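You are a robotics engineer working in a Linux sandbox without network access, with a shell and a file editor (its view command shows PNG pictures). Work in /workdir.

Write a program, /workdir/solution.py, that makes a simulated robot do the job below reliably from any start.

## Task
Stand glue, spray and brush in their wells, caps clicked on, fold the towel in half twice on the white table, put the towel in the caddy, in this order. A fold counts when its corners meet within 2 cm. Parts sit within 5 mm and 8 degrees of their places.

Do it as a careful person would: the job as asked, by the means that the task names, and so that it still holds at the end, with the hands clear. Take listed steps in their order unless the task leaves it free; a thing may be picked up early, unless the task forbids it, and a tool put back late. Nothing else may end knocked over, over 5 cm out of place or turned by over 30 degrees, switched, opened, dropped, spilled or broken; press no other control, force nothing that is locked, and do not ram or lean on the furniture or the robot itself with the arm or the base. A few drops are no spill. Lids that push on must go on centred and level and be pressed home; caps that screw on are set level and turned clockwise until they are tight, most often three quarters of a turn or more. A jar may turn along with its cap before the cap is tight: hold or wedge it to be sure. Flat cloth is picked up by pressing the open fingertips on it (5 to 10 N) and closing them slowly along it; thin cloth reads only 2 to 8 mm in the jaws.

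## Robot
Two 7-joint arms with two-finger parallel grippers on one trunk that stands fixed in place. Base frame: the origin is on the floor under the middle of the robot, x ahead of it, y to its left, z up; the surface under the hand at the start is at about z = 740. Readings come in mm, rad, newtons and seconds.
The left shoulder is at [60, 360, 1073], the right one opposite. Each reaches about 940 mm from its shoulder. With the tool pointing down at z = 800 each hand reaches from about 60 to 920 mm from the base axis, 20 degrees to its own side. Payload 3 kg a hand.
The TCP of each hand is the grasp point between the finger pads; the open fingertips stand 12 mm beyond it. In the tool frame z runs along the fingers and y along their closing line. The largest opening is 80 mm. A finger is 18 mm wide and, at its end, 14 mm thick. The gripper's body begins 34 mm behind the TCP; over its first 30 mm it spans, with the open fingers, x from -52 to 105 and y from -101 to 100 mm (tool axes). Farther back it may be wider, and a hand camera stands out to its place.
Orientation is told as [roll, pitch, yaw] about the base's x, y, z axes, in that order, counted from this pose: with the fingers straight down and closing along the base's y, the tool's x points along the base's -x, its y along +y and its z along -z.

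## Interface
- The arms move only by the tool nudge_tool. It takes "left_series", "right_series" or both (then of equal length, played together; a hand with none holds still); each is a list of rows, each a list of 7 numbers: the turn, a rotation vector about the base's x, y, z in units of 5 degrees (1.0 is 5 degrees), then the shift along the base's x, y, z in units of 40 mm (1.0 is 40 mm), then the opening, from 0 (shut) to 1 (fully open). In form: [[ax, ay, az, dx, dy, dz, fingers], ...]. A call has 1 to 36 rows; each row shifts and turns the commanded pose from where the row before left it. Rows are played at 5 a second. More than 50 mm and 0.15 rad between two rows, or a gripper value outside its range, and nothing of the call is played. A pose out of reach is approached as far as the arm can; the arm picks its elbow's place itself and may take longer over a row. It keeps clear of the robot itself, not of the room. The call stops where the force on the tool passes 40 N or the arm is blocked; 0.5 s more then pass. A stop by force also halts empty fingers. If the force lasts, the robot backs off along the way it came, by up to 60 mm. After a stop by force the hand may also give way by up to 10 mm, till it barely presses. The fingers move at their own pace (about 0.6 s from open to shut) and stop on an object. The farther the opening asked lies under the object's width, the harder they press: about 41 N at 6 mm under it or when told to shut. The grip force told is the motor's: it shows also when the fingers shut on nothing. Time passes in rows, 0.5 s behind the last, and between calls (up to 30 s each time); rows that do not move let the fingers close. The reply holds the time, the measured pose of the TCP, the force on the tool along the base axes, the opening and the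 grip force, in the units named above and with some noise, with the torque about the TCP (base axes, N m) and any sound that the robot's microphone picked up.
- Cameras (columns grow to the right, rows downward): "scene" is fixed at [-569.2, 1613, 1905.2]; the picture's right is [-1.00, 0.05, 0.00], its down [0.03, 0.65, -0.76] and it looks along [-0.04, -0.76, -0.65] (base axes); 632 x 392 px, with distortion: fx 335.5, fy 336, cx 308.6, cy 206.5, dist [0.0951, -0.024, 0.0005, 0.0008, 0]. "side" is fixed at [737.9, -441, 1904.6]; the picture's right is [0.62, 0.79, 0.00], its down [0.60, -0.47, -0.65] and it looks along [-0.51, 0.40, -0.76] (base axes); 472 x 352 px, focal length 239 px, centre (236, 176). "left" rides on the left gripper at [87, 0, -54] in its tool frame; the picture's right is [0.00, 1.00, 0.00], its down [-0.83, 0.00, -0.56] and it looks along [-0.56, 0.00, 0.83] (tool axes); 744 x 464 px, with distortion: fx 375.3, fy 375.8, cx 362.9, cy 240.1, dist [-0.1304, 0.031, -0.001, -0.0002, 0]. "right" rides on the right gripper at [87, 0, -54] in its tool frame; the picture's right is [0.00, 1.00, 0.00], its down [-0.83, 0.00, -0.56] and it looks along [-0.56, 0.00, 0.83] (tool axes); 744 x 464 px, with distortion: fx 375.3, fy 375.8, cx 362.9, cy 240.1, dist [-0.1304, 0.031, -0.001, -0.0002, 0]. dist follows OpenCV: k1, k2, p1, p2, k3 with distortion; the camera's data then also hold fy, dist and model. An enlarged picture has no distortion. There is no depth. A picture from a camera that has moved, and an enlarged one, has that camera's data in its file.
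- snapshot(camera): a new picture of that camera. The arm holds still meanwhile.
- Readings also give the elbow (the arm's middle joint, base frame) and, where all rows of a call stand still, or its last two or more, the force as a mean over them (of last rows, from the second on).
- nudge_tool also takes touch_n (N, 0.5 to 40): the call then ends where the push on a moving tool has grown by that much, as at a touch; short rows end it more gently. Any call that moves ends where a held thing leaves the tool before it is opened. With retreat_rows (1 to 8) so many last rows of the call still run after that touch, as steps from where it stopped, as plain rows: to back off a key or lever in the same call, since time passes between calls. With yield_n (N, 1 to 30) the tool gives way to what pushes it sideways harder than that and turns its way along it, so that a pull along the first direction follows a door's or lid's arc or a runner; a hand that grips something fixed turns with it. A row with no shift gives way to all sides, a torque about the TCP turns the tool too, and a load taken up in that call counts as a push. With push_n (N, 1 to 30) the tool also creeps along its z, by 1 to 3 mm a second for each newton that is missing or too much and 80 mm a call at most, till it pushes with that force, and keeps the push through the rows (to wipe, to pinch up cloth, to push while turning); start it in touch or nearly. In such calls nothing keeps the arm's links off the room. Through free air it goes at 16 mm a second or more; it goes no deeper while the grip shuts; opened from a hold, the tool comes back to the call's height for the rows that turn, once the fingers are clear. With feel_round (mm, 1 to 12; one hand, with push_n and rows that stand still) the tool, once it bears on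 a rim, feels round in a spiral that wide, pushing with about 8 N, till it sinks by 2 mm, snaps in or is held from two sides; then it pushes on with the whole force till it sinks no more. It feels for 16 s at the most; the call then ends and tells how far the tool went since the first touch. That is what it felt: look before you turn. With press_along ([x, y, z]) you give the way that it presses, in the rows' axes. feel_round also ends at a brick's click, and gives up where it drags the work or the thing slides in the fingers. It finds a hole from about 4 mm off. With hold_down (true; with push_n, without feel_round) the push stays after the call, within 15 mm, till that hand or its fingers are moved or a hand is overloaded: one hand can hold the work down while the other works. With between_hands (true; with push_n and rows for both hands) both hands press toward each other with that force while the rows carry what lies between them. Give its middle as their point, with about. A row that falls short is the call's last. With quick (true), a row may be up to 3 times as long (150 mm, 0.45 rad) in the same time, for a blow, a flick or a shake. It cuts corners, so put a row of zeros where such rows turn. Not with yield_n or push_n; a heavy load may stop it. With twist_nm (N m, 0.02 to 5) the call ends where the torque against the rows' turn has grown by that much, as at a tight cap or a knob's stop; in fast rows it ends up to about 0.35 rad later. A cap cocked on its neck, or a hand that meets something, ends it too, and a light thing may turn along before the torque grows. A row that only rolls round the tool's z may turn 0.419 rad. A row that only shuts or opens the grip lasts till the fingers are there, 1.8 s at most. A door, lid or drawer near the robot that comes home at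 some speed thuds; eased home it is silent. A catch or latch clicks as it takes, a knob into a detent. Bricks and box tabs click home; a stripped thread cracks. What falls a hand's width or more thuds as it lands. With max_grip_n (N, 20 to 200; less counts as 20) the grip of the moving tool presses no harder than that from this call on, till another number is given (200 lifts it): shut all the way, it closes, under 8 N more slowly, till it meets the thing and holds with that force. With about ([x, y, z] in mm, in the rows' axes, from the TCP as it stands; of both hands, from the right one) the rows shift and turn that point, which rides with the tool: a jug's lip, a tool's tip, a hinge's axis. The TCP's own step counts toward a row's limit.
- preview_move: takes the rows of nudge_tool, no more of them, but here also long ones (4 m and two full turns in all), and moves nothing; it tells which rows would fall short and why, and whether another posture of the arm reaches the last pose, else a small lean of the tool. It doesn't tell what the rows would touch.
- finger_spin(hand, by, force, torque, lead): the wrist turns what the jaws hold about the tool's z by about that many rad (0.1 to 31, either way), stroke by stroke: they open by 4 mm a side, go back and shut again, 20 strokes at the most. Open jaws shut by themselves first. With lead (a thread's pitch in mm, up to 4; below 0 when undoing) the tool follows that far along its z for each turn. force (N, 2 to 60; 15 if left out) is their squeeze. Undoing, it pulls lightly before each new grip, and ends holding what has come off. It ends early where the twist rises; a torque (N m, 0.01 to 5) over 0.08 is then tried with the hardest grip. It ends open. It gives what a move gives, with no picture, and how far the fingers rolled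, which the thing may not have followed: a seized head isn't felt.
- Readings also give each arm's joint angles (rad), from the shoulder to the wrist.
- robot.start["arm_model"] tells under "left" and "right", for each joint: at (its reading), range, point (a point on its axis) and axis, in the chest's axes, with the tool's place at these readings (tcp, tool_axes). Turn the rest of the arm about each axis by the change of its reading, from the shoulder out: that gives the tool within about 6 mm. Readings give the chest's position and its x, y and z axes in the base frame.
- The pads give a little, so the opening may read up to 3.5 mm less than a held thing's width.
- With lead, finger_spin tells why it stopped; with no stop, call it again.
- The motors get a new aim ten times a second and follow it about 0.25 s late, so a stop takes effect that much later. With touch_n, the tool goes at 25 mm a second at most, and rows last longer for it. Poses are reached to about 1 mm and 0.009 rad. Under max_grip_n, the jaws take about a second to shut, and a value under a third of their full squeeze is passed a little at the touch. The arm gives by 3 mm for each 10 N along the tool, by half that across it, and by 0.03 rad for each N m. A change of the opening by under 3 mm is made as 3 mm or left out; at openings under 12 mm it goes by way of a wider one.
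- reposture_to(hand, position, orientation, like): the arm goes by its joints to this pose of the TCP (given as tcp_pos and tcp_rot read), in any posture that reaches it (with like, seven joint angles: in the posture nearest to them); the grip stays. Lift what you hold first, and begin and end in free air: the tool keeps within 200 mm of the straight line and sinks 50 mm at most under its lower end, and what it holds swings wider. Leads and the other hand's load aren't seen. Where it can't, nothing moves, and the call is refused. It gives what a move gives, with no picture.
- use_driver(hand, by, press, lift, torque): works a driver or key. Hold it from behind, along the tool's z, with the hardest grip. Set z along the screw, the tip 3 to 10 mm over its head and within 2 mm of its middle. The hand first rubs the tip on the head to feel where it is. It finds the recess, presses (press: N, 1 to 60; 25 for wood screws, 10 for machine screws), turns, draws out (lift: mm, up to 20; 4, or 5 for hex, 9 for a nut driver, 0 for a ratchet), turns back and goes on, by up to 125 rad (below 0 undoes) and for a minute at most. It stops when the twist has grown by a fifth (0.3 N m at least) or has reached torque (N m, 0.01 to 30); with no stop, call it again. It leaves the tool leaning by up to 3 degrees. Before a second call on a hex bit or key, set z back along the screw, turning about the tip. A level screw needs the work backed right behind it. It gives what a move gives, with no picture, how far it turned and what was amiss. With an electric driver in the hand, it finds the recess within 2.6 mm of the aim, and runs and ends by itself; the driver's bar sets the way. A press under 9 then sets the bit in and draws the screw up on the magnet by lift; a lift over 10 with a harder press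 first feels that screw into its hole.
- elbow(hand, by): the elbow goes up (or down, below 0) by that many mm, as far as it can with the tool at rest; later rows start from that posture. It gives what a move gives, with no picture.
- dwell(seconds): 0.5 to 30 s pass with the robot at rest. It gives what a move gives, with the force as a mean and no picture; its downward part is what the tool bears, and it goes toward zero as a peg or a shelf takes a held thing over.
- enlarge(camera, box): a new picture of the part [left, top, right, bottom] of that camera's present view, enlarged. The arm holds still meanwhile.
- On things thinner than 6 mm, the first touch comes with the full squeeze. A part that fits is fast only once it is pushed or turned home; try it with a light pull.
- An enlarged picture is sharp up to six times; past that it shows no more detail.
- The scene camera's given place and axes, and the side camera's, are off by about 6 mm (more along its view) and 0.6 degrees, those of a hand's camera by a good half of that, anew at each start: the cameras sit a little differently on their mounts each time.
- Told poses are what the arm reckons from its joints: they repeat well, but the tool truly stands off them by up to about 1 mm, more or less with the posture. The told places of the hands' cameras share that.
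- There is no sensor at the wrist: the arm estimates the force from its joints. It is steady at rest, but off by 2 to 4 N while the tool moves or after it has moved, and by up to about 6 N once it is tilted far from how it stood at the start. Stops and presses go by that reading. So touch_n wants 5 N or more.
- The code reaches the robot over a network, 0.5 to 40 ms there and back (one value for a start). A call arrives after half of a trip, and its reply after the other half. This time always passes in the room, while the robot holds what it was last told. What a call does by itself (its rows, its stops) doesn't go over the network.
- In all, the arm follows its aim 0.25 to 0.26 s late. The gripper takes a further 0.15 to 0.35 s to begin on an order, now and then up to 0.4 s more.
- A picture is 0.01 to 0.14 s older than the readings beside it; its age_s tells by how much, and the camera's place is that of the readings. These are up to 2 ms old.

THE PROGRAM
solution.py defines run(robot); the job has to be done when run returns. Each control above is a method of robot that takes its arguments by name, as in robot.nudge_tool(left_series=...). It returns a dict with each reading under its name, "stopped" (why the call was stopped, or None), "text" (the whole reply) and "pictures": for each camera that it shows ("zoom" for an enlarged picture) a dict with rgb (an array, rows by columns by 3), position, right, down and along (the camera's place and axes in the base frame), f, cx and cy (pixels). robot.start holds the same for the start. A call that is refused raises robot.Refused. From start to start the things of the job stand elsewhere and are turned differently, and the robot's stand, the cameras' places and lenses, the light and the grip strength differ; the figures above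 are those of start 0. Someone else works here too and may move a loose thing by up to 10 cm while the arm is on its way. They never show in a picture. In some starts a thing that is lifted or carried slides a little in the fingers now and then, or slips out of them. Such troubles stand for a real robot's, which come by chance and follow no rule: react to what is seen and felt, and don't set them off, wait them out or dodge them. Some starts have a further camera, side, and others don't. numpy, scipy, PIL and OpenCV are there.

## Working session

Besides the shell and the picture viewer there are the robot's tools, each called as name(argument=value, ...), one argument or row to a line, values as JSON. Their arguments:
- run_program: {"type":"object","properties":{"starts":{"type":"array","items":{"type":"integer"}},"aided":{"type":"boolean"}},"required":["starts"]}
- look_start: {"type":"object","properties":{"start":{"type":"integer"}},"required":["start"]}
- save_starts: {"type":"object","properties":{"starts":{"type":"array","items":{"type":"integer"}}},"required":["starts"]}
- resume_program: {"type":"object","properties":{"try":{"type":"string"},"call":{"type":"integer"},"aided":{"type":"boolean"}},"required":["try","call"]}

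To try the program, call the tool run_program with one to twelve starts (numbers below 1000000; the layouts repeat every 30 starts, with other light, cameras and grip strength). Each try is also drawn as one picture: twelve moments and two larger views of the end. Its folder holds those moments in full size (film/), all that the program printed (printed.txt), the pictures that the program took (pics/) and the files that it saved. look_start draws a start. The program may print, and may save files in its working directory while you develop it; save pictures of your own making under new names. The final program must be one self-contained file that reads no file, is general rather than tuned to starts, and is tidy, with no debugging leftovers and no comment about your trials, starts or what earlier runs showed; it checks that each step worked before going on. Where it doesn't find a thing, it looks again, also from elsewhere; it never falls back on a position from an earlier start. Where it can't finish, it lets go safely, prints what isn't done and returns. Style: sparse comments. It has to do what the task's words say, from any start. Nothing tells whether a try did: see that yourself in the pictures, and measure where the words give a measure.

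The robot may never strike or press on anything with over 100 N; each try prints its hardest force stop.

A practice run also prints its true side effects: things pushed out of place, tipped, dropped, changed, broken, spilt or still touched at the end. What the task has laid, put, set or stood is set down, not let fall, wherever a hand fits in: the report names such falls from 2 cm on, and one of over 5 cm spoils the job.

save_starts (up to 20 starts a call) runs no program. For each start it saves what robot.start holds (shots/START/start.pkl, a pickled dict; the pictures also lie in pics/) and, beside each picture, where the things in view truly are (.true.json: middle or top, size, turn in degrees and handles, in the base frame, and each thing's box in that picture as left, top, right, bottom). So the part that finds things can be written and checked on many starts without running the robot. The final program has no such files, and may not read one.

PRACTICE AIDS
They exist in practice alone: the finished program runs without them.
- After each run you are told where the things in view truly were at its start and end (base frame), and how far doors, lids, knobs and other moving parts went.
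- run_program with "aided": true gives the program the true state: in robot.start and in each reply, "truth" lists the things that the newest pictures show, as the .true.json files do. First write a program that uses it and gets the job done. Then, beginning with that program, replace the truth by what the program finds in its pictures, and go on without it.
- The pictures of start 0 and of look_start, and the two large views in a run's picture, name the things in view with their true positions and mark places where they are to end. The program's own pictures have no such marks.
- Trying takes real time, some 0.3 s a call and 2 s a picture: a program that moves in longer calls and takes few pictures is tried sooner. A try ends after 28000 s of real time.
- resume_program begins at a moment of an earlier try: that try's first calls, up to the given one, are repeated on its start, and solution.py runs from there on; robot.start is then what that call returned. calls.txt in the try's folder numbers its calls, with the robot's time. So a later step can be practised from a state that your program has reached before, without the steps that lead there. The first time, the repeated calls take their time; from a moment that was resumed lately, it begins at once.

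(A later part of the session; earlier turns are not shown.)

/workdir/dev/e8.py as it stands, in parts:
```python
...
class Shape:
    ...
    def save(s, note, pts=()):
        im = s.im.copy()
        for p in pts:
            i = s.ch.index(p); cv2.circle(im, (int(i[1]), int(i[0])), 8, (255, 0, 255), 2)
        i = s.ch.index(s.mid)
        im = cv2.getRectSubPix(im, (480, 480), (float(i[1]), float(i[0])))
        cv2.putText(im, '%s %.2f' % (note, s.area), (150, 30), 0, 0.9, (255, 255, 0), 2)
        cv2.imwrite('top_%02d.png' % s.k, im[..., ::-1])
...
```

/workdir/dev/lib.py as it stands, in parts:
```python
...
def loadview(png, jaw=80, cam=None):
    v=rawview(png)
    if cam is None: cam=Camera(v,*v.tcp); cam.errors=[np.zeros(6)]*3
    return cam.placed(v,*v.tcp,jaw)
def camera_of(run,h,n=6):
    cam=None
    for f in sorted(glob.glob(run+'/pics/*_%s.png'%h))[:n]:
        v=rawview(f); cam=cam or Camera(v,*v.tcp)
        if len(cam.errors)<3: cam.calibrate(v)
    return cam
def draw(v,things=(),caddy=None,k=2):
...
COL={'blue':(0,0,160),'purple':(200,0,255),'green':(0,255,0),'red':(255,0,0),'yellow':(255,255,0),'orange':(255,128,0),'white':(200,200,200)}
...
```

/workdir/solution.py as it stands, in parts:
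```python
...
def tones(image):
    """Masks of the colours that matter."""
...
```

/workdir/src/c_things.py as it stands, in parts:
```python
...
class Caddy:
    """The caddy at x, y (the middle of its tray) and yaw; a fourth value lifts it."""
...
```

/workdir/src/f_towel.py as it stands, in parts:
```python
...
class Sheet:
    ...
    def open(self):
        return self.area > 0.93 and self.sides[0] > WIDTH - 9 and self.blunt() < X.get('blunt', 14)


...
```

run_program(
  starts=[2,6,8,11],
  aided=true,
)

```text
start 2: the program ran to its end; ended at 160 s after 153 calls; force stops 0; side effects: none; picture: runs/084_start2/film.png
truly, at the start (base frame, mm): glue stick middle [455.0, 82.0, 786.0], turned -133.0 degrees; bed spray middle [538.0, 171.0, 792.0], turned -133.0 degrees; nozzle brush middle [412.0, 208.0, 752.0], turned -43.0 degrees; glue cap middle [495.0, 212.0, 757.0], turned -133.0 degrees; spray cap middle [411.0, 123.0, 760.0], turned -133.0 degrees; towel middle [454.0, -276.0, 763.0], its own corners [[396.0, -277.0, 752.0], [459.0, -368.0, 749.0], [410.0, -301.0, 795.0], [470.0, -143.0, 741.0]], 25% lying open; white table top [646.0, -333.0, 740.0], turned -90.0 degrees; caddy top [457.0, 165.0, 744.0], turned -133.0 degrees; caddy middle [479.0, 144.0, 756.0], turned -133.0 degrees; fan carrier middle [636.0, 489.0, 764.0], turned 0.0 degrees; winder leaflet middle [935.0, -443.0, 873.0], turned -90.0 degrees; box leaflet middle [935.0, 7.0, 873.0], turned -90.0 degrees
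truly, at the end (base frame, mm): glue stick middle [611.0, 118.0, 786.0], turned -136.0 degrees; bed spray middle [563.0, 67.0, 792.0], turned -142.0 degrees; nozzle brush middle [514.0, 16.0, 795.0], turned 168.0 degrees; glue cap middle [495.0, 212.0, 757.0], turned -133.0 degrees; spray cap middle [412.0, 123.0, 760.0], turned -133.0 degrees; towel middle [454.0, -276.0, 763.0], its own corners [[396.0, -277.0, 752.0], [459.0, -368.0, 749.0], [410.0, -301.0, 795.0], [470.0, -143.0, 741.0]], 25% lying open; white table top [646.0, -333.0, 740.0], turned -90.0 degrees; caddy top [458.0, 165.0, 744.0], turned -133.0 degrees; caddy middle [480.0, 144.0, 756.0], turned -133.0 degrees; folded teal t-shirt middle [461.0, -791.0, 771.0], turned -89.0 degrees; folded teal t-shirt middle [470.0, -787.0, 750.0], turned -91.0 degrees; fan carrier middle [636.0, 489.0, 764.0], turned 0.0 degrees

start 6: the program ran to its end; ended at 180 s after 180 calls; force stops 0; side effects: none; picture: runs/084_start6/film.png
truly, at the start (base frame, mm): glue stick middle [499.0, 169.0, 786.0], turned 84.0 degrees; bed spray middle [487.0, 48.0, 792.0], turned 84.0 degrees; nozzle brush middle [610.0, 95.0, 752.0], turned 174.0 degrees; glue cap middle [547.0, 42.0, 757.0], turned 84.0 degrees; spray cap middle [559.0, 163.0, 760.0], turned 84.0 degrees; towel middle [477.0, -239.0, 763.0], its own corners [[431.0, -235.0, 741.0], [445.0, -327.0, 760.0], [438.0, -352.0, 768.0], [549.0, -146.0, 741.0]], 23% lying open; white table top [696.0, -283.0, 740.0], turned -90.0 degrees; caddy top [548.0, 102.0, 744.0], turned 84.0 degrees; caddy middle [518.0, 105.0, 756.0], turned 84.0 degrees; fan carrier middle [686.0, 539.0, 764.0], turned 0.0 degrees
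truly, at the end (base frame, mm): glue stick middle [399.0, 48.0, 786.0], turned 81.0 degrees; bed spray middle [405.0, 117.0, 792.0], turned 85.0 degrees; nozzle brush middle [413.0, 186.0, 795.0], turned -47.0 degrees; glue cap middle [399.0, 48.0, 822.0], turned 75.0 degrees; spray cap middle [405.0, 117.0, 830.0], turned 85.0 degrees; towel middle [477.0, -239.0, 763.0], its own corners [[431.0, -235.0, 741.0], [445.0, -327.0, 760.0], [438.0, -352.0, 768.0], [549.0, -146.0, 741.0]], 23% lying open; white table top [696.0, -283.0, 740.0], turned -90.0 degrees; caddy top [548.0, 102.0, 744.0], turned 84.0 degrees; caddy middle [518.0, 105.0, 756.0], turned 84.0 degrees; folded teal t-shirt middle [511.0, -741.0, 771.0], turned -89.0 degrees; folded teal t-shirt middle [519.0, -737.0, 750.0], turned -91.0 degrees

start 8: the program ran to its end; ended at 215 s after 248 calls; force stops 0; side effects: none; picture: runs/084_start8/film.png
truly, at the start (base frame, mm): glue stick middle [691.0, 80.0, 786.0], turned 1.0 degrees; bed spray middle [569.0, 79.0, 792.0], turned 1.0 degrees; nozzle brush middle [629.0, -39.0, 752.0], turned 91.0 degrees; glue cap middle [569.0, 19.0, 757.0], turned 1.0 degrees; spray cap middle [691.0, 20.0, 760.0], turned 1.0 degrees; towel middle [586.0, -267.0, 765.0], its own corners [[542.0, -280.0, 743.0], [613.0, -358.0, 742.0], [523.0, -287.0, 752.0], [606.0, -137.0, 741.0]], 20% lying open; white table top [746.0, -283.0, 740.0], turned -90.0 degrees; caddy top [629.0, 24.0, 744.0], turned 1.0 degrees; caddy middle [629.0, 54.0, 756.0], turned 1.0 degrees; fan carrier middle [736.0, 539.0, 764.0], turned 0.0 degrees
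truly, at the end (base frame, mm): glue stick middle [558.0, 167.0, 786.0], turned -4.0 degrees; bed spray middle [629.0, 167.0, 792.0], turned 18.0 degrees; nozzle brush middle [785.0, 59.0, 748.0], turned 17.0 degrees; glue cap middle [569.0, 19.0, 757.0], turned 1.0 degrees; spray cap middle [691.0, 20.0, 760.0], turned 1.0 degrees; towel middle [586.0, -267.0, 765.0], its own corners [[542.0, -280.0, 743.0], [613.0, -358.0, 742.0], [523.0, -287.0, 752.0], [606.0, -137.0, 741.0]], 20% lying open; white table top [746.0, -283.0, 740.0], turned -90.0 degrees; caddy top [629.0, 24.0, 744.0], turned 1.0 degrees; caddy middle [629.0, 54.0, 756.0], turned 1.0 degrees; folded teal t-shirt middle [561.0, -741.0, 771.0], turned -89.0 degrees; folded teal t-shirt middle [570.0, -737.0, 750.0], turned -91.0 degrees

start 11: the program ran to its end; ended at 212 s after 217 calls; force stops 0; side effects: none; picture: runs/084_start11/film.png
truly, at the start (base frame, mm): glue stick middle [541.0, 218.0, 786.0], turned -14.0 degrees; bed spray middle [423.0, 247.0, 792.0], turned -14.0 degrees; nozzle brush middle [452.0, 118.0, 752.0], turned 76.0 degrees; spray cap middle [527.0, 160.0, 760.0], turned -14.0 degrees; towel middle [515.0, -121.0, 764.0], its own corners [[472.0, -137.0, 741.0], [511.0, -221.0, 761.0], [498.0, -126.0, 786.0], [546.0, -33.0, 741.0]], 22% lying open; white table top [696.0, -133.0, 740.0], turned -90.0 degrees; caddy top [468.0, 179.0, 744.0], turned -14.0 degrees; caddy middle [475.0, 208.0, 756.0], turned -14.0 degrees; winder leaflet middle [985.0, -243.0, 873.0], turned -90.0 degrees
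truly, at the end (base frame, mm): glue stick middle [445.0, 334.0, 785.0], turned 48.0 degrees; bed spray middle [501.0, 318.0, 792.0], turned -2.0 degrees; nozzle brush middle [452.0, 118.0, 752.0], turned 76.0 degrees; glue cap middle [408.0, 188.0, 757.0], turned -14.0 degrees; spray cap middle [527.0, 160.0, 760.0], turned -14.0 degrees; towel middle [515.0, -121.0, 764.0], its own corners [[472.0, -137.0, 741.0], [511.0, -221.0, 761.0], [498.0, -126.0, 786.0], [546.0, -33.0, 741.0]], 22% lying open; white table top [696.0, -133.0, 740.0], turned -90.0 degrees; caddy top [468.0, 179.0, 744.0], turned -14.0 degrees; folded teal t-shirt middle [511.0, -591.0, 771.0], turned -89.0 degrees; folded teal t-shirt middle [520.0, -587.0, 750.0], turned -91.0 degrees; caddy middle [475.0, 208.0, 756.0], turned -14.0 degrees
```

```bash
cd /workdir; for s in 2 8 11; do echo "== $s"; grep -v "^#" runs/084_start$s/log.txt | grep -v "stowed?\|found.*cap" | cut -c1-110 | sed 's/array//; s/  */ /g' | tr '\n' ';' | cut -c1-4200; echo; done
```

```text
== 2
 find 0.33 0.66 [457. 164. 226.]; caddy 57 98 [454.9 164. 227.2]; caddy 95 97 [456.4 166.9 226.9]; found glue (([454.1, 82.2, 785.8]), 0); found spray (([537.9, 172.5, 792. ]), 0); found brush (([410.8, 208.6, 751.6]), 90);=== glue; plan left [-70. 0. 0.] [-74. 0. 0.]; pre glue [0.6 0.6 0. ] 0.79; ERR glue [-0.3 0.9 0.5] lean 0.0 true 0 ; ERR glue [ 1. -0.2 0.5] lean 1.3 true 0 ; gauge [-0.3 -0.2 -0.2] 0.5 0.72 0.73; ERR glue [ 0.8 0.1 -0.2] lean 1.1 true 0 ; well 28 28 [ 1.2 -0.6 0. ]; off [ 0.6 -0.4 31.1] 0.1; ERR glue [0.8 0.3 0.6] lean 0.1 true 1 ; left -0.1; caddy 59 92 [454.9 164.4 227.1]; caddy 91 92 [456.5 166.5 227. ]; found spray (([538.1, 172.1, 792. ]), 0); found brush (([410.9, 209.2, 751.6]), 90);=== spray; plan left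 [-71. 0. 0.] [-80. 0. 0.]; pre spray [ 0.2 -0.2 0. ] 0.73; ERR spray [0.3 0.9 0.7] lean 0.0 true 0 ; ERR spray [-0.4 -0.1 0.7] lean 0.9 true 1 ; gauge [ 0.3 -0.5 -1.1] 1.0 0.6 0.61; ERR spray [ 0.1 -0.1 0.6] lean 1.2 true 0 ; well 25 25 [ 1.1 -0.1 0. ]; off [ 1.1 0.7 31. ] 0.3; ERR spray [0.4 0.5 0.7] lean 0.3 true 1 ; left -0.3; caddy 58 85 [453.2 163. 227.9]; caddy 84 85 [456.4 166.6 227. ]; found brush (([409.7, 208.4, 751.6]), 90);=== brush; plan left [ 47. -15. -0.] [-102. 75. 0.]; pre brush [ 2.5 -0.5 0. ] 0.88; ERR brush [-0.2 0.3 -0.4] lean 90.0 true 90 ; ERR brush [-0.3 -0.1 -0.6] lean 89.0 true 90 ; gauge [0.3 1.5 2.2] 1.8 0.48 0.51; ERR brush [1. 1.5 0.9] lean 1.3 true 0 ; well 21 21 [0.9 0.4 0. ]; off [-0. -0.6 31.4] 0.1; ERR brush [0.8 1.3 0.9] lean 0.1 true 1 ; left 28.9; gauge [0.7 2. 2.3] 2.1 0.48 0.53; ERR brush [0.7 2.2 1.4] lean 0.1 true 1 ;NOTE felt 0.6; caddy 35 81 [459.6 165.6 225.9]; caddy 79 80 [457.3 166.7 227.2]; find 0.35 -0.06 [459. 160. 227.]; caddy 53 81 [457.6 160. 228.1]; caddy 40 58 [461.5 166.7 226.1]; find 0.36 -0.06 [459. 162. 227.]; caddy 48 72 [454.4 164. 228.2]; caddy 41 57 [463.5 166.9 227.2]; find 0.36 0.08 [452. 166. 227.]; caddy 81 86 [457. 166.8 227.1]; caddy 43 54 [462.3 163.7 227.2];CRASH n | self.survey(tries[name] * (name not in bench.done)) | ~~~~~~~~~~~^^^^^^^^^^^^^^^^^^^^^^^^^^^;

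== 8
 find 0.31 0.69 [628. 20. 0.]; caddy 78 80 [6.289e+02 2.450e+01 6.000e-01]; caddy 77 79 [6.303e+02 2.480e+01 6.000e-01]; found glue (([691.9, 79.7, 785.8]), 0); found spray (([569.4, 79.1, 792. ]), 0); found brush (([630.1, -39.4, 751.6]), 90);=== glue; plan left [-44. 0. 0.] [-41. 0. 0.]; pre glue [-0.9 -0.2 0. ] 0.87; ERR glue [-0. -0.5 0.5] lean 0.0 true 0 ; ERR glue [ 1. -1.3 -0.5] lean 1.4 true 1 ;TROUBLE the left hand was stopped on its way: stopped in row 4 (left hand): the held thing left the tool; the ; TRUE glue [689.0, 76.0, 786.0] tilt 0 yaw -7.0 | caddy [629.0, 24.0, 744.0] 1.0; caddy 77 80 [6.291e+02 2.420e+01 5.000e-01]; caddy 44 80 [630.2 24.9 0.7]; found glue (([689.4, 76.3, 785.8]), 0); found spray (([569. , 78.5, 792. ]), 0); found brush (([630.8, -40.1, 751.6]), 90);=== glue; plan left [-44. 0. 0.] [-41. 0. 0.]; pre glue [-0.4 0.2 0. ] 0.88; ERR glue [-0. 0.5 0.5] lean 0.0 true 0 ; ERR glue [ 1.8 -0.3 0.5] lean 1.3 true 1 ; gauge [-0.5 0.5 1.2] 0.5 0.96 0.96; ERR glue [ 1.6 -0.7 -0.5] lean 1.4 true 0 ; well 28 28 [ 0. -0.2 0. ]; off [ 0.1 0.2 31.6] 0.0; ERR glue [ 1.2 -0.1 0.1] lean 0.0 true 1 ; left -0.2; caddy 72 74 [6.292e+02 2.360e+01 6.000e-01]; caddy 77 80 [6.298e+02 2.470e+01 6.000e-01]; found spray (([568.6, 78.3, 792. ]), 0); found brush (([629.8, -40.6, 751.6]), 90);=== spray; plan left [-49. 0. 0.] [-39. 0. 0.]; pre spray [0.3 0.1 0. ] 0.85; ERR spray [-0. -0.6 0.7] lean 0.0 true 0 ; ERR spray [ 0.4 -1.4 0.7] lean 0.8 true 0 ; gauge [0.1 0.4 0.6] 0.2 0.9 0.91; ERR spray [ 0.2 -1.2 1. ] lean 0.7 true 0 ; well 23 23 [ 0.3 -0.2 0. ]; off [-0.2 0.3 31.8] 0.3; ERR spray [ 0.3 -0.9 0.5] lean 0.3 true 1 ; left -0.3; caddy 63 63 [6.294e+02 2.370e+01 6.000e-01]; caddy 80 80 [6.30e+02 2.52e+01 5.00e-01]; found brush (([629.9, -39.5, 751.6]), 90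);=== brush; plan left [-180. -15. 0.] [-97. 75. -0.]; pre brush [0. 0.1 0. ] 0.89; ERR brush [ 1. -0.1 -0.4] lean 90.0 true 90 ; ERR brush [-1. -1.1 -0.1] lean 90.9 true 90 ;TROUBLE the left hand was stopped on its way: out of reach; TRUE brush [739.0, 92.0, 958.0] tilt 4 yaw 170.0 | caddy [629.0, 24.0, 744.0] 1.0; caddy 79 80 [6.298e+02 2.450e+01 6.000e-01]; caddy 39 74 [632.7 23.4 1.7]; found brush (([786. , 59.2, 747.6]), 90);=== brush;TROUBLE there is no way to take the brush to its place; TRUE brush [785.0, 59.0, 748.0] tilt 90 yaw 17.0 | caddy [629.0, 24.0, 744.0] 1.0; caddy 56 80 [6.3e+02 2.5e+01 5.0e-01]; caddy 60 64 [6.351e+02 2.460e+01 6.000e-01]; find 0.27 0.29 [632. 25. 1.]; find 0.37 0.2 [634. 24. 361.]; caddy 40 75 [633.9 25.4 360.6]; caddy 47 60 [632.8 23.7 361.5]; found brush (([787.5, 58.4, 747.6]), 90);=== brush;TROUBLE there is no way to take the brush to its place; TRUE brush [785.0, 59.0, 748.0] tilt 90 yaw 17.0 | caddy [629.0, 24.0, 744.0] 1.0; caddy 45 64 [629.1 23.2 360.6]; caddy 55 80 [629.9 25.3 360.6]; found brush (([786.6, 59.2, 747.6]), 90);=== brush;TROUBLE there is no way to take the brush to its place; TRUE brush [785.0, 59.0, 748.0] tilt 90 yaw 17.0 | caddy [629.0, 24.0, 744.0] 1.0; caddy 33 50 [628.3 24.6 360.4]; caddy 47 73 [634.5 25.1 360.6]; find 0.27 0.29 [632. 25. 1.]; find 0.31 0.25 [629. 24. 360.]; caddy 61 80 [629.9 25.3 360.6]; caddy 32 43 [633.2 23.7 361.7]; found brush (([787.2, 59.4, 747.6]), 90);=== brush;TROUBLE there is no way to take the brush to its place; TRUE brush [785.0, 59.0, 748.0] tilt 90 yaw 17.0 | caddy [629.0, 24.0, 744.0] 1.0; caddy 52 80 [630. 25.6 360.6]; caddy 40 65 [631.6 24.6 360.8]; found brush (([787.6, 59. , 747.6]), 90);=== brush;TROUBLE there is no way to take the brush to its place; TRUE brush [785.0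, 59.0, 748.0] tilt 90 yaw 17.0 | caddy [629.0, 24.0, 744.0] 1.0; caddy 39 64 [626.4 25.4 359.4]; caddy 49 80 [627.1 26.1 359.5]; found brush (([787. , 58.7, 747.6]), 90);CRASH File "solution.py", line 1715, in run | try: main(robot) | ~~~~^^^^^^^ | File "solution;

== 11
 find 0.29 0.59 [471. 174. 347.]; find 0.28 0.6 [471. 177. 347.]; find 0.34 0.41 [473. 163. 347.]; caddy 77 80 [465.5 177.3 346.1]; caddy 90 92 [466. 179.7 346. ]; found glue (([540.4, 217.4, 785.8]), 0); found spray (([421.3, 247.2, 792. ]), 0); found brush (([450.8, 116.5, 751.6]), 90);=== glue; plan left [-52. 0. 0.] [-54. 0. 0.]; pre glue [-0. 0.9 0. ] 0.86; ERR glue [-0.6 0.3 0.5] lean 0.0 true 0 ; ERR glue [-0.4 -0.2 0.5] lean 0.6 true 0 ;TROUBLE the glue slipped out; TRUE glue [445.0, 317.0, 812.0] tilt 37 yaw -15.0 | caddy [468.0, 179.0, 744.0] -14.0; caddy 78 80 [465. 178.4 346.1]; caddy 29 80 [468.3 179.4 346.8]; find 0.28 0.42 [470. 177. 347.]; find 0.31 0.31 [471. 174. 347.]; caddy 77 79 [466.2 179. 346. ]; caddy 57 110 [467. 180.5 346.2]; found spray (([421. , 246.8, 792. ]), 0); found brush (([449.8, 118.2, 751.6]), 90);=== spray; plan left [-37. 0. 0.] [-25. 0. 0.]; pre spray [0.6 0.2 0. ] 0.82; ERR spray [-1.3 0. 0.7] lean 0.0 true 0 ; ERR spray [0.3 0.6 0.7] lean 0.6 true 1 ; gauge [-0.6 0.3 0.7] 0.3 0.87 0.86; ERR spray [-0. 0.2 0.5] lean 0.5 true 1 ; well 17 23 [-0.1 -0.5 0. ]; off [-1.1 0.2 31. ] 0.1; ERR spray [-0.2 0.3 0.7] lean 0.1 true 1 ; left 0.0; caddy 60 63 [465.9 178.5 346.2]; caddy 97 99 [466.4 179.4 346.2]; found glue None; found brush (([451.3, 116.5, 751.6]), 90);=== glue; found glue (([491.8, 337.8, 813.8]), 0); plan left [-53. 0. 0.] [-54. 0. 0.]; pre glue [ 1.3 -1.1 0. ] -1.03; ERR glue [48.1 2.7 29.5] lean 0.0 true 90 ;TROUBLE the glue is no longer where it was seen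; TRUE glue [445.0, 334.0, 785.0] tilt 90 yaw 48.0 | caddy [468.0, 179.0, 744.0] -14.0; caddy 74 80 [466.1 179.9 346.1]; caddy 49 76 [469.5 179.7 347.1]; found glue (([442.5, 329.9, 757.4]), 90); found brush (([450.5, 118.9, 751.6]), 90);=== glue;TROUBLE there is no way to take the glue to its place; TRUE glue [445.0, 334.0, 785.0] tilt 90 yaw 48.0 | caddy [468.0, 179.0, 744.0] -14.0; caddy 61 69 [465.4 177.4 346. ]; caddy 73 80 [466.1 179.6 346.3]; found glue None; found brush (([450.7, 115.6, 751.6]), 90);=== glue; found glue (([493.8, 338.8, 813.8]), 0); plan left [-68. 0. 0.] [-54. 0. 0.]; pre glue [-1.6 -1.3 0. ] -1.06; ERR glue [47.2 3.5 29.5] lean 0.0 true 90 ;TROUBLE the glue is no longer where it was seen; TRUE glue [445.0, 334.0, 785.0] tilt 90 yaw 48.0 | caddy [468.0, 179.0, 744.0] -14.0; caddy 62 74 [464.2 178.9 346. ]; caddy 42 80 [470.6 182.9 346.1]; find 0.28 0.26 [470. 176. 347.]; find 0.27 0.3 [470. 178. 347.]; find 0.29 0.21 [470. 176. 347.]; find 0.33 0.25 [473. 165. 347.]; caddy 44 50 [464. 180. 345.7]; caddy 40 50 [472.3 184.6 346. ]; find 0.32 0.23 [472. 173. 347.]; caddy 63 80 [471.3 181.3 346. ]; caddy 47 73 [470. 180.3 347.1]; found glue None; found brush (([450.3, 119.2, 751.6]), 90);=== glue; found glue None; found glue (([446.2, 328.3, 757.4]), 90);TROUBLE there is no way to take the glue to its place; TRUE glue [445.0, 334.0, 785.0] tilt 90 yaw 48.0 | caddy [468.0, 179.0, 744.0] -14.0; caddy 67 80 [465.9 179.7 346.2]; caddy 55 80 [470.3 180. 347.2]; found glue (([442.2, 329.3, 757.4]), 90); found brush (([451. , 118.5, 751.6]), 90);=== glue;TROUBLE there is no way to take the glue to its place; TRUE glue [445.0, 334.0, 785.0] tilt 90 yaw 48.0 | caddy [468.0, 179.0, 744.0] -14.0; caddy 52 69 [465.8 177.6 346. ]; caddy 77 80 [465.9 179.8 346.1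]; found glue None; found brush (([451.1, 115.8, 751.6]), 90);CRASH | File "solution.py", line 1715, in run | try: main(robot) | ~~~~^^^^^^^ | File "solut;
```

```bash
cd /workdir; ls runs/084_start2/pics | tr '\n' ' ' | cut -c1-1500; echo; grep -n "snapshot\|caddy\|find" runs/084_start2/log.txt | tail -32 | cut -c1-90; cat dev/lib.py | head -30
```

```text
000_left.json 000_left.png 000_right.json 000_right.png 000_scene.json 000_scene.png 000_side.json 000_side.png 003_left.json 003_left.png 007_right.json 007_right.png 013_left.json 013_left.png 017_left.json 017_left.png 022_left.json 022_left.png 027_left.json 027_left.png 028_scene.json 028_scene.png 034_left.json 034_left.png 035_scene.json 035_scene.png 039_left.json 039_left.png 040_scene.json 040_scene.png 044_scene.json 044_scene.png 052_left.json 052_left.png 057_left.json 057_left.png 061_left.json 061_left.png 062_scene.json 062_scene.png 068_left.json 068_left.png 069_scene.json 069_scene.png 073_left.json 073_left.png 074_scene.json 074_scene.png 078_scene.json 078_scene.png 086_left.json 086_left.png 091_left.json 091_left.png 096_left.json 096_left.png 097_scene.json 097_scene.png 102_left.json 102_left.png 103_scene.json 103_scene.png 108_left.json 108_left.png 109_scene.json 109_scene.png 113_scene.json 113_scene.png 116_left.json 116_left.png 117_scene.json 117_scene.png 127_left.json 127_left.png 131_left.json 131_left.png 136_left.json 136_left.png 140_left.json 140_left.png 145_left.json 145_left.png 149_left.json 149_left.png 154_left.json 154_left.png 158_left.json 158_left.png 163_left.json 163_left.png 167_left.json 167_left.png 171_left.json 171_left.png 

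137:#73 snapshot w0.8 {'camera': 'left'}
139:#74 snapshot w0.6 {'camera': 'scene'}
145:#79 snapshot w0.7 {'camera': 'left'}
146:#80 snapshot w0.7 {'camera': 'scene'}
151:#83 snapshot w1.3 {'camera': 'left'}
153:#84 snapshot w0.7 {'camera': 'scene'}
160:#88 snapshot w0.6 {'camera': 'scene'}
165:#91 snapshot w0.8 {'camera': 'left'}
167:#92 snapshot w0.8 {'camera': 'scene'}
177:#99 snapshot w0.7 {'camera': 'left'}
181:#102 snapshot w0.8 {'camera': 'left'}
182:  caddy 35 81 [459.6 165.6 225.9]
183:  caddy 79 80 [457.3 166.7 227.2]
187:#105 snapshot w0.7 {'camera': 'left'}
188:  find 0.35 -0.06 [459. 160. 227.]
192:#108 snapshot w0.8 {'camera': 'left'}
196:#111 snapshot w1.0 {'camera': 'left'}
197:  caddy 53 81 [457.6 160.  228.1]
198:  caddy 40 58 [461.5 166.7 226.1]
202:#114 snapshot w0.7 {'camera': 'left'}
203:  find 0.36 -0.06 [459. 162. 227.]
207:#117 snapshot w1.0 {'camera': 'left'}
211:#120 snapshot w1.0 {'camera': 'left'}
212:  caddy 48 72 [454.4 164.  228.2]
213:  caddy 41 57 [463.5 166.9 227.2]
217:#123 snapshot w1.0 {'camera': 'left'}
218:  find 0.36 0.08 [452. 166. 227.]
222:#126 snapshot w0.7 {'camera': 'left'}
226:#129 snapshot w0.8 {'camera': 'left'}
227:  caddy 81 86 [457.  166.8 227.1]
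228:  caddy 43 54 [462.3 163.7 227.2]
229:CRASH n |     self.survey(tries[name] * (name not in bench.done)) |     ~~~~~~~~~~~^^^
import sys,pickle,json,glob,time
from PIL import Image
for f in ('a_base','b_view','c_things','d_bench','f_towel'): exec(open('/workdir/src/%s.py'%f).read())
log=print
np.set_printoptions(precision=2,suppress=True,linewidth=170)
NOM=(vec(86.7,0,-53.5), np.array([[0,1,0],[-0.827,0,-0.5622],[-0.5622,0,0.827]]).T)
def rawview(png):
    d=json.load(open(png[:-4]+'.json')); d['rgb']=np.array(Image.open(png).convert('RGB'))
    v=View(d); R=Rotation.from_matrix(v.axes@NOM[1].T).as_matrix(); v.tcp=(v.eye-R@NOM[0],R)
    return v
def loadview(png, jaw=80, cam=None):
    v=rawview(png)
    if cam is None: cam=Camera(v,*v.tcp); cam.errors=[np.zeros(6)]*3
    return cam.placed(v,*v.tcp,jaw)
def camera_of(run,h,n=6):
    cam=None
    for f in sorted(glob.glob(run+'/pics/*_%s.png'%h))[:n]:
        v=rawview(f); cam=cam or Camera(v,*v.tcp)
        if len(cam.errors)<3: cam.calibrate(v)
    return cam
def draw(v,things=(),caddy=None,k=2):
    im=cv2.resize(v.rgb,None,fx=k,fy=k,interpolation=cv2.INTER_CUBIC)
    for t in things:
        if t is None: continue
        pts,_=t.contour(v)
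        for p in v.project(t.place(pts)): cv2.circle(im,(int((p[0]+.5)*k),int((p[1]+.5)*k)),1,(255,255,0),-1)
    if caddy:
        for p in v.project(caddy.points): cv2.circle(im,(int((p[0]+.5)*k),int((p[1]+.5)*k)),1,(0,255,0),-1)
    return im
COL={'blue':(0,0,160),'purple':(200,0,255),'green':(0,255,0),'red':(255,0,0),'yellow':(255,255,0),'orange':(255,128,0),'white':(200,200,200)}
```

```bash
cd /workdir; cat > /tmp/v1.py <<'E'
exec(open('/workdir/dev/lib.py').read())
ims=[]
for run,pose,fs in (('runs/084_start2',(457.5,165,-133),('127','140','145')),('runs/084_start11',(468,179,-14),None)):
    cam=camera_of(run,'left'); print(np.array(cam.errors).round(4))
    if fs is None: fs=[f[-12:-9] for f in sorted(glob.glob(run+'/pics/*_left.png'))][9:15:2]
    for f in fs:
        v=loadview(f'{run}/pics/{f}_left.png',80,cam); im=draw(v,(),Caddy(pose),1)
        m=v.rgb//3
        for k,c in COL.items(): m[v.tones[k]]=c
        ims.append(np.vstack([im,m]))
Image.fromarray(np.vstack([np.hstack(ims[:3]),np.hstack(ims[3:])])).resize((1800,1497)).save('view/a.png')
E
python3 /tmp/v1.py
```

```text
[[ 0.63 -0.29  6.35  0.    0.    0.  ]
 [ 0.62 -0.44  6.3   0.    0.    0.  ]
 [ 0.63 -0.24  6.38  0.    0.    0.  ]]
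[[ 3.58 -0.63  5.08  0.    0.   -0.  ]
 [ 3.51 -0.86  5.02  0.    0.    0.  ]
 [ 3.53 -0.6   5.18  0.    0.   -0.  ]]
```

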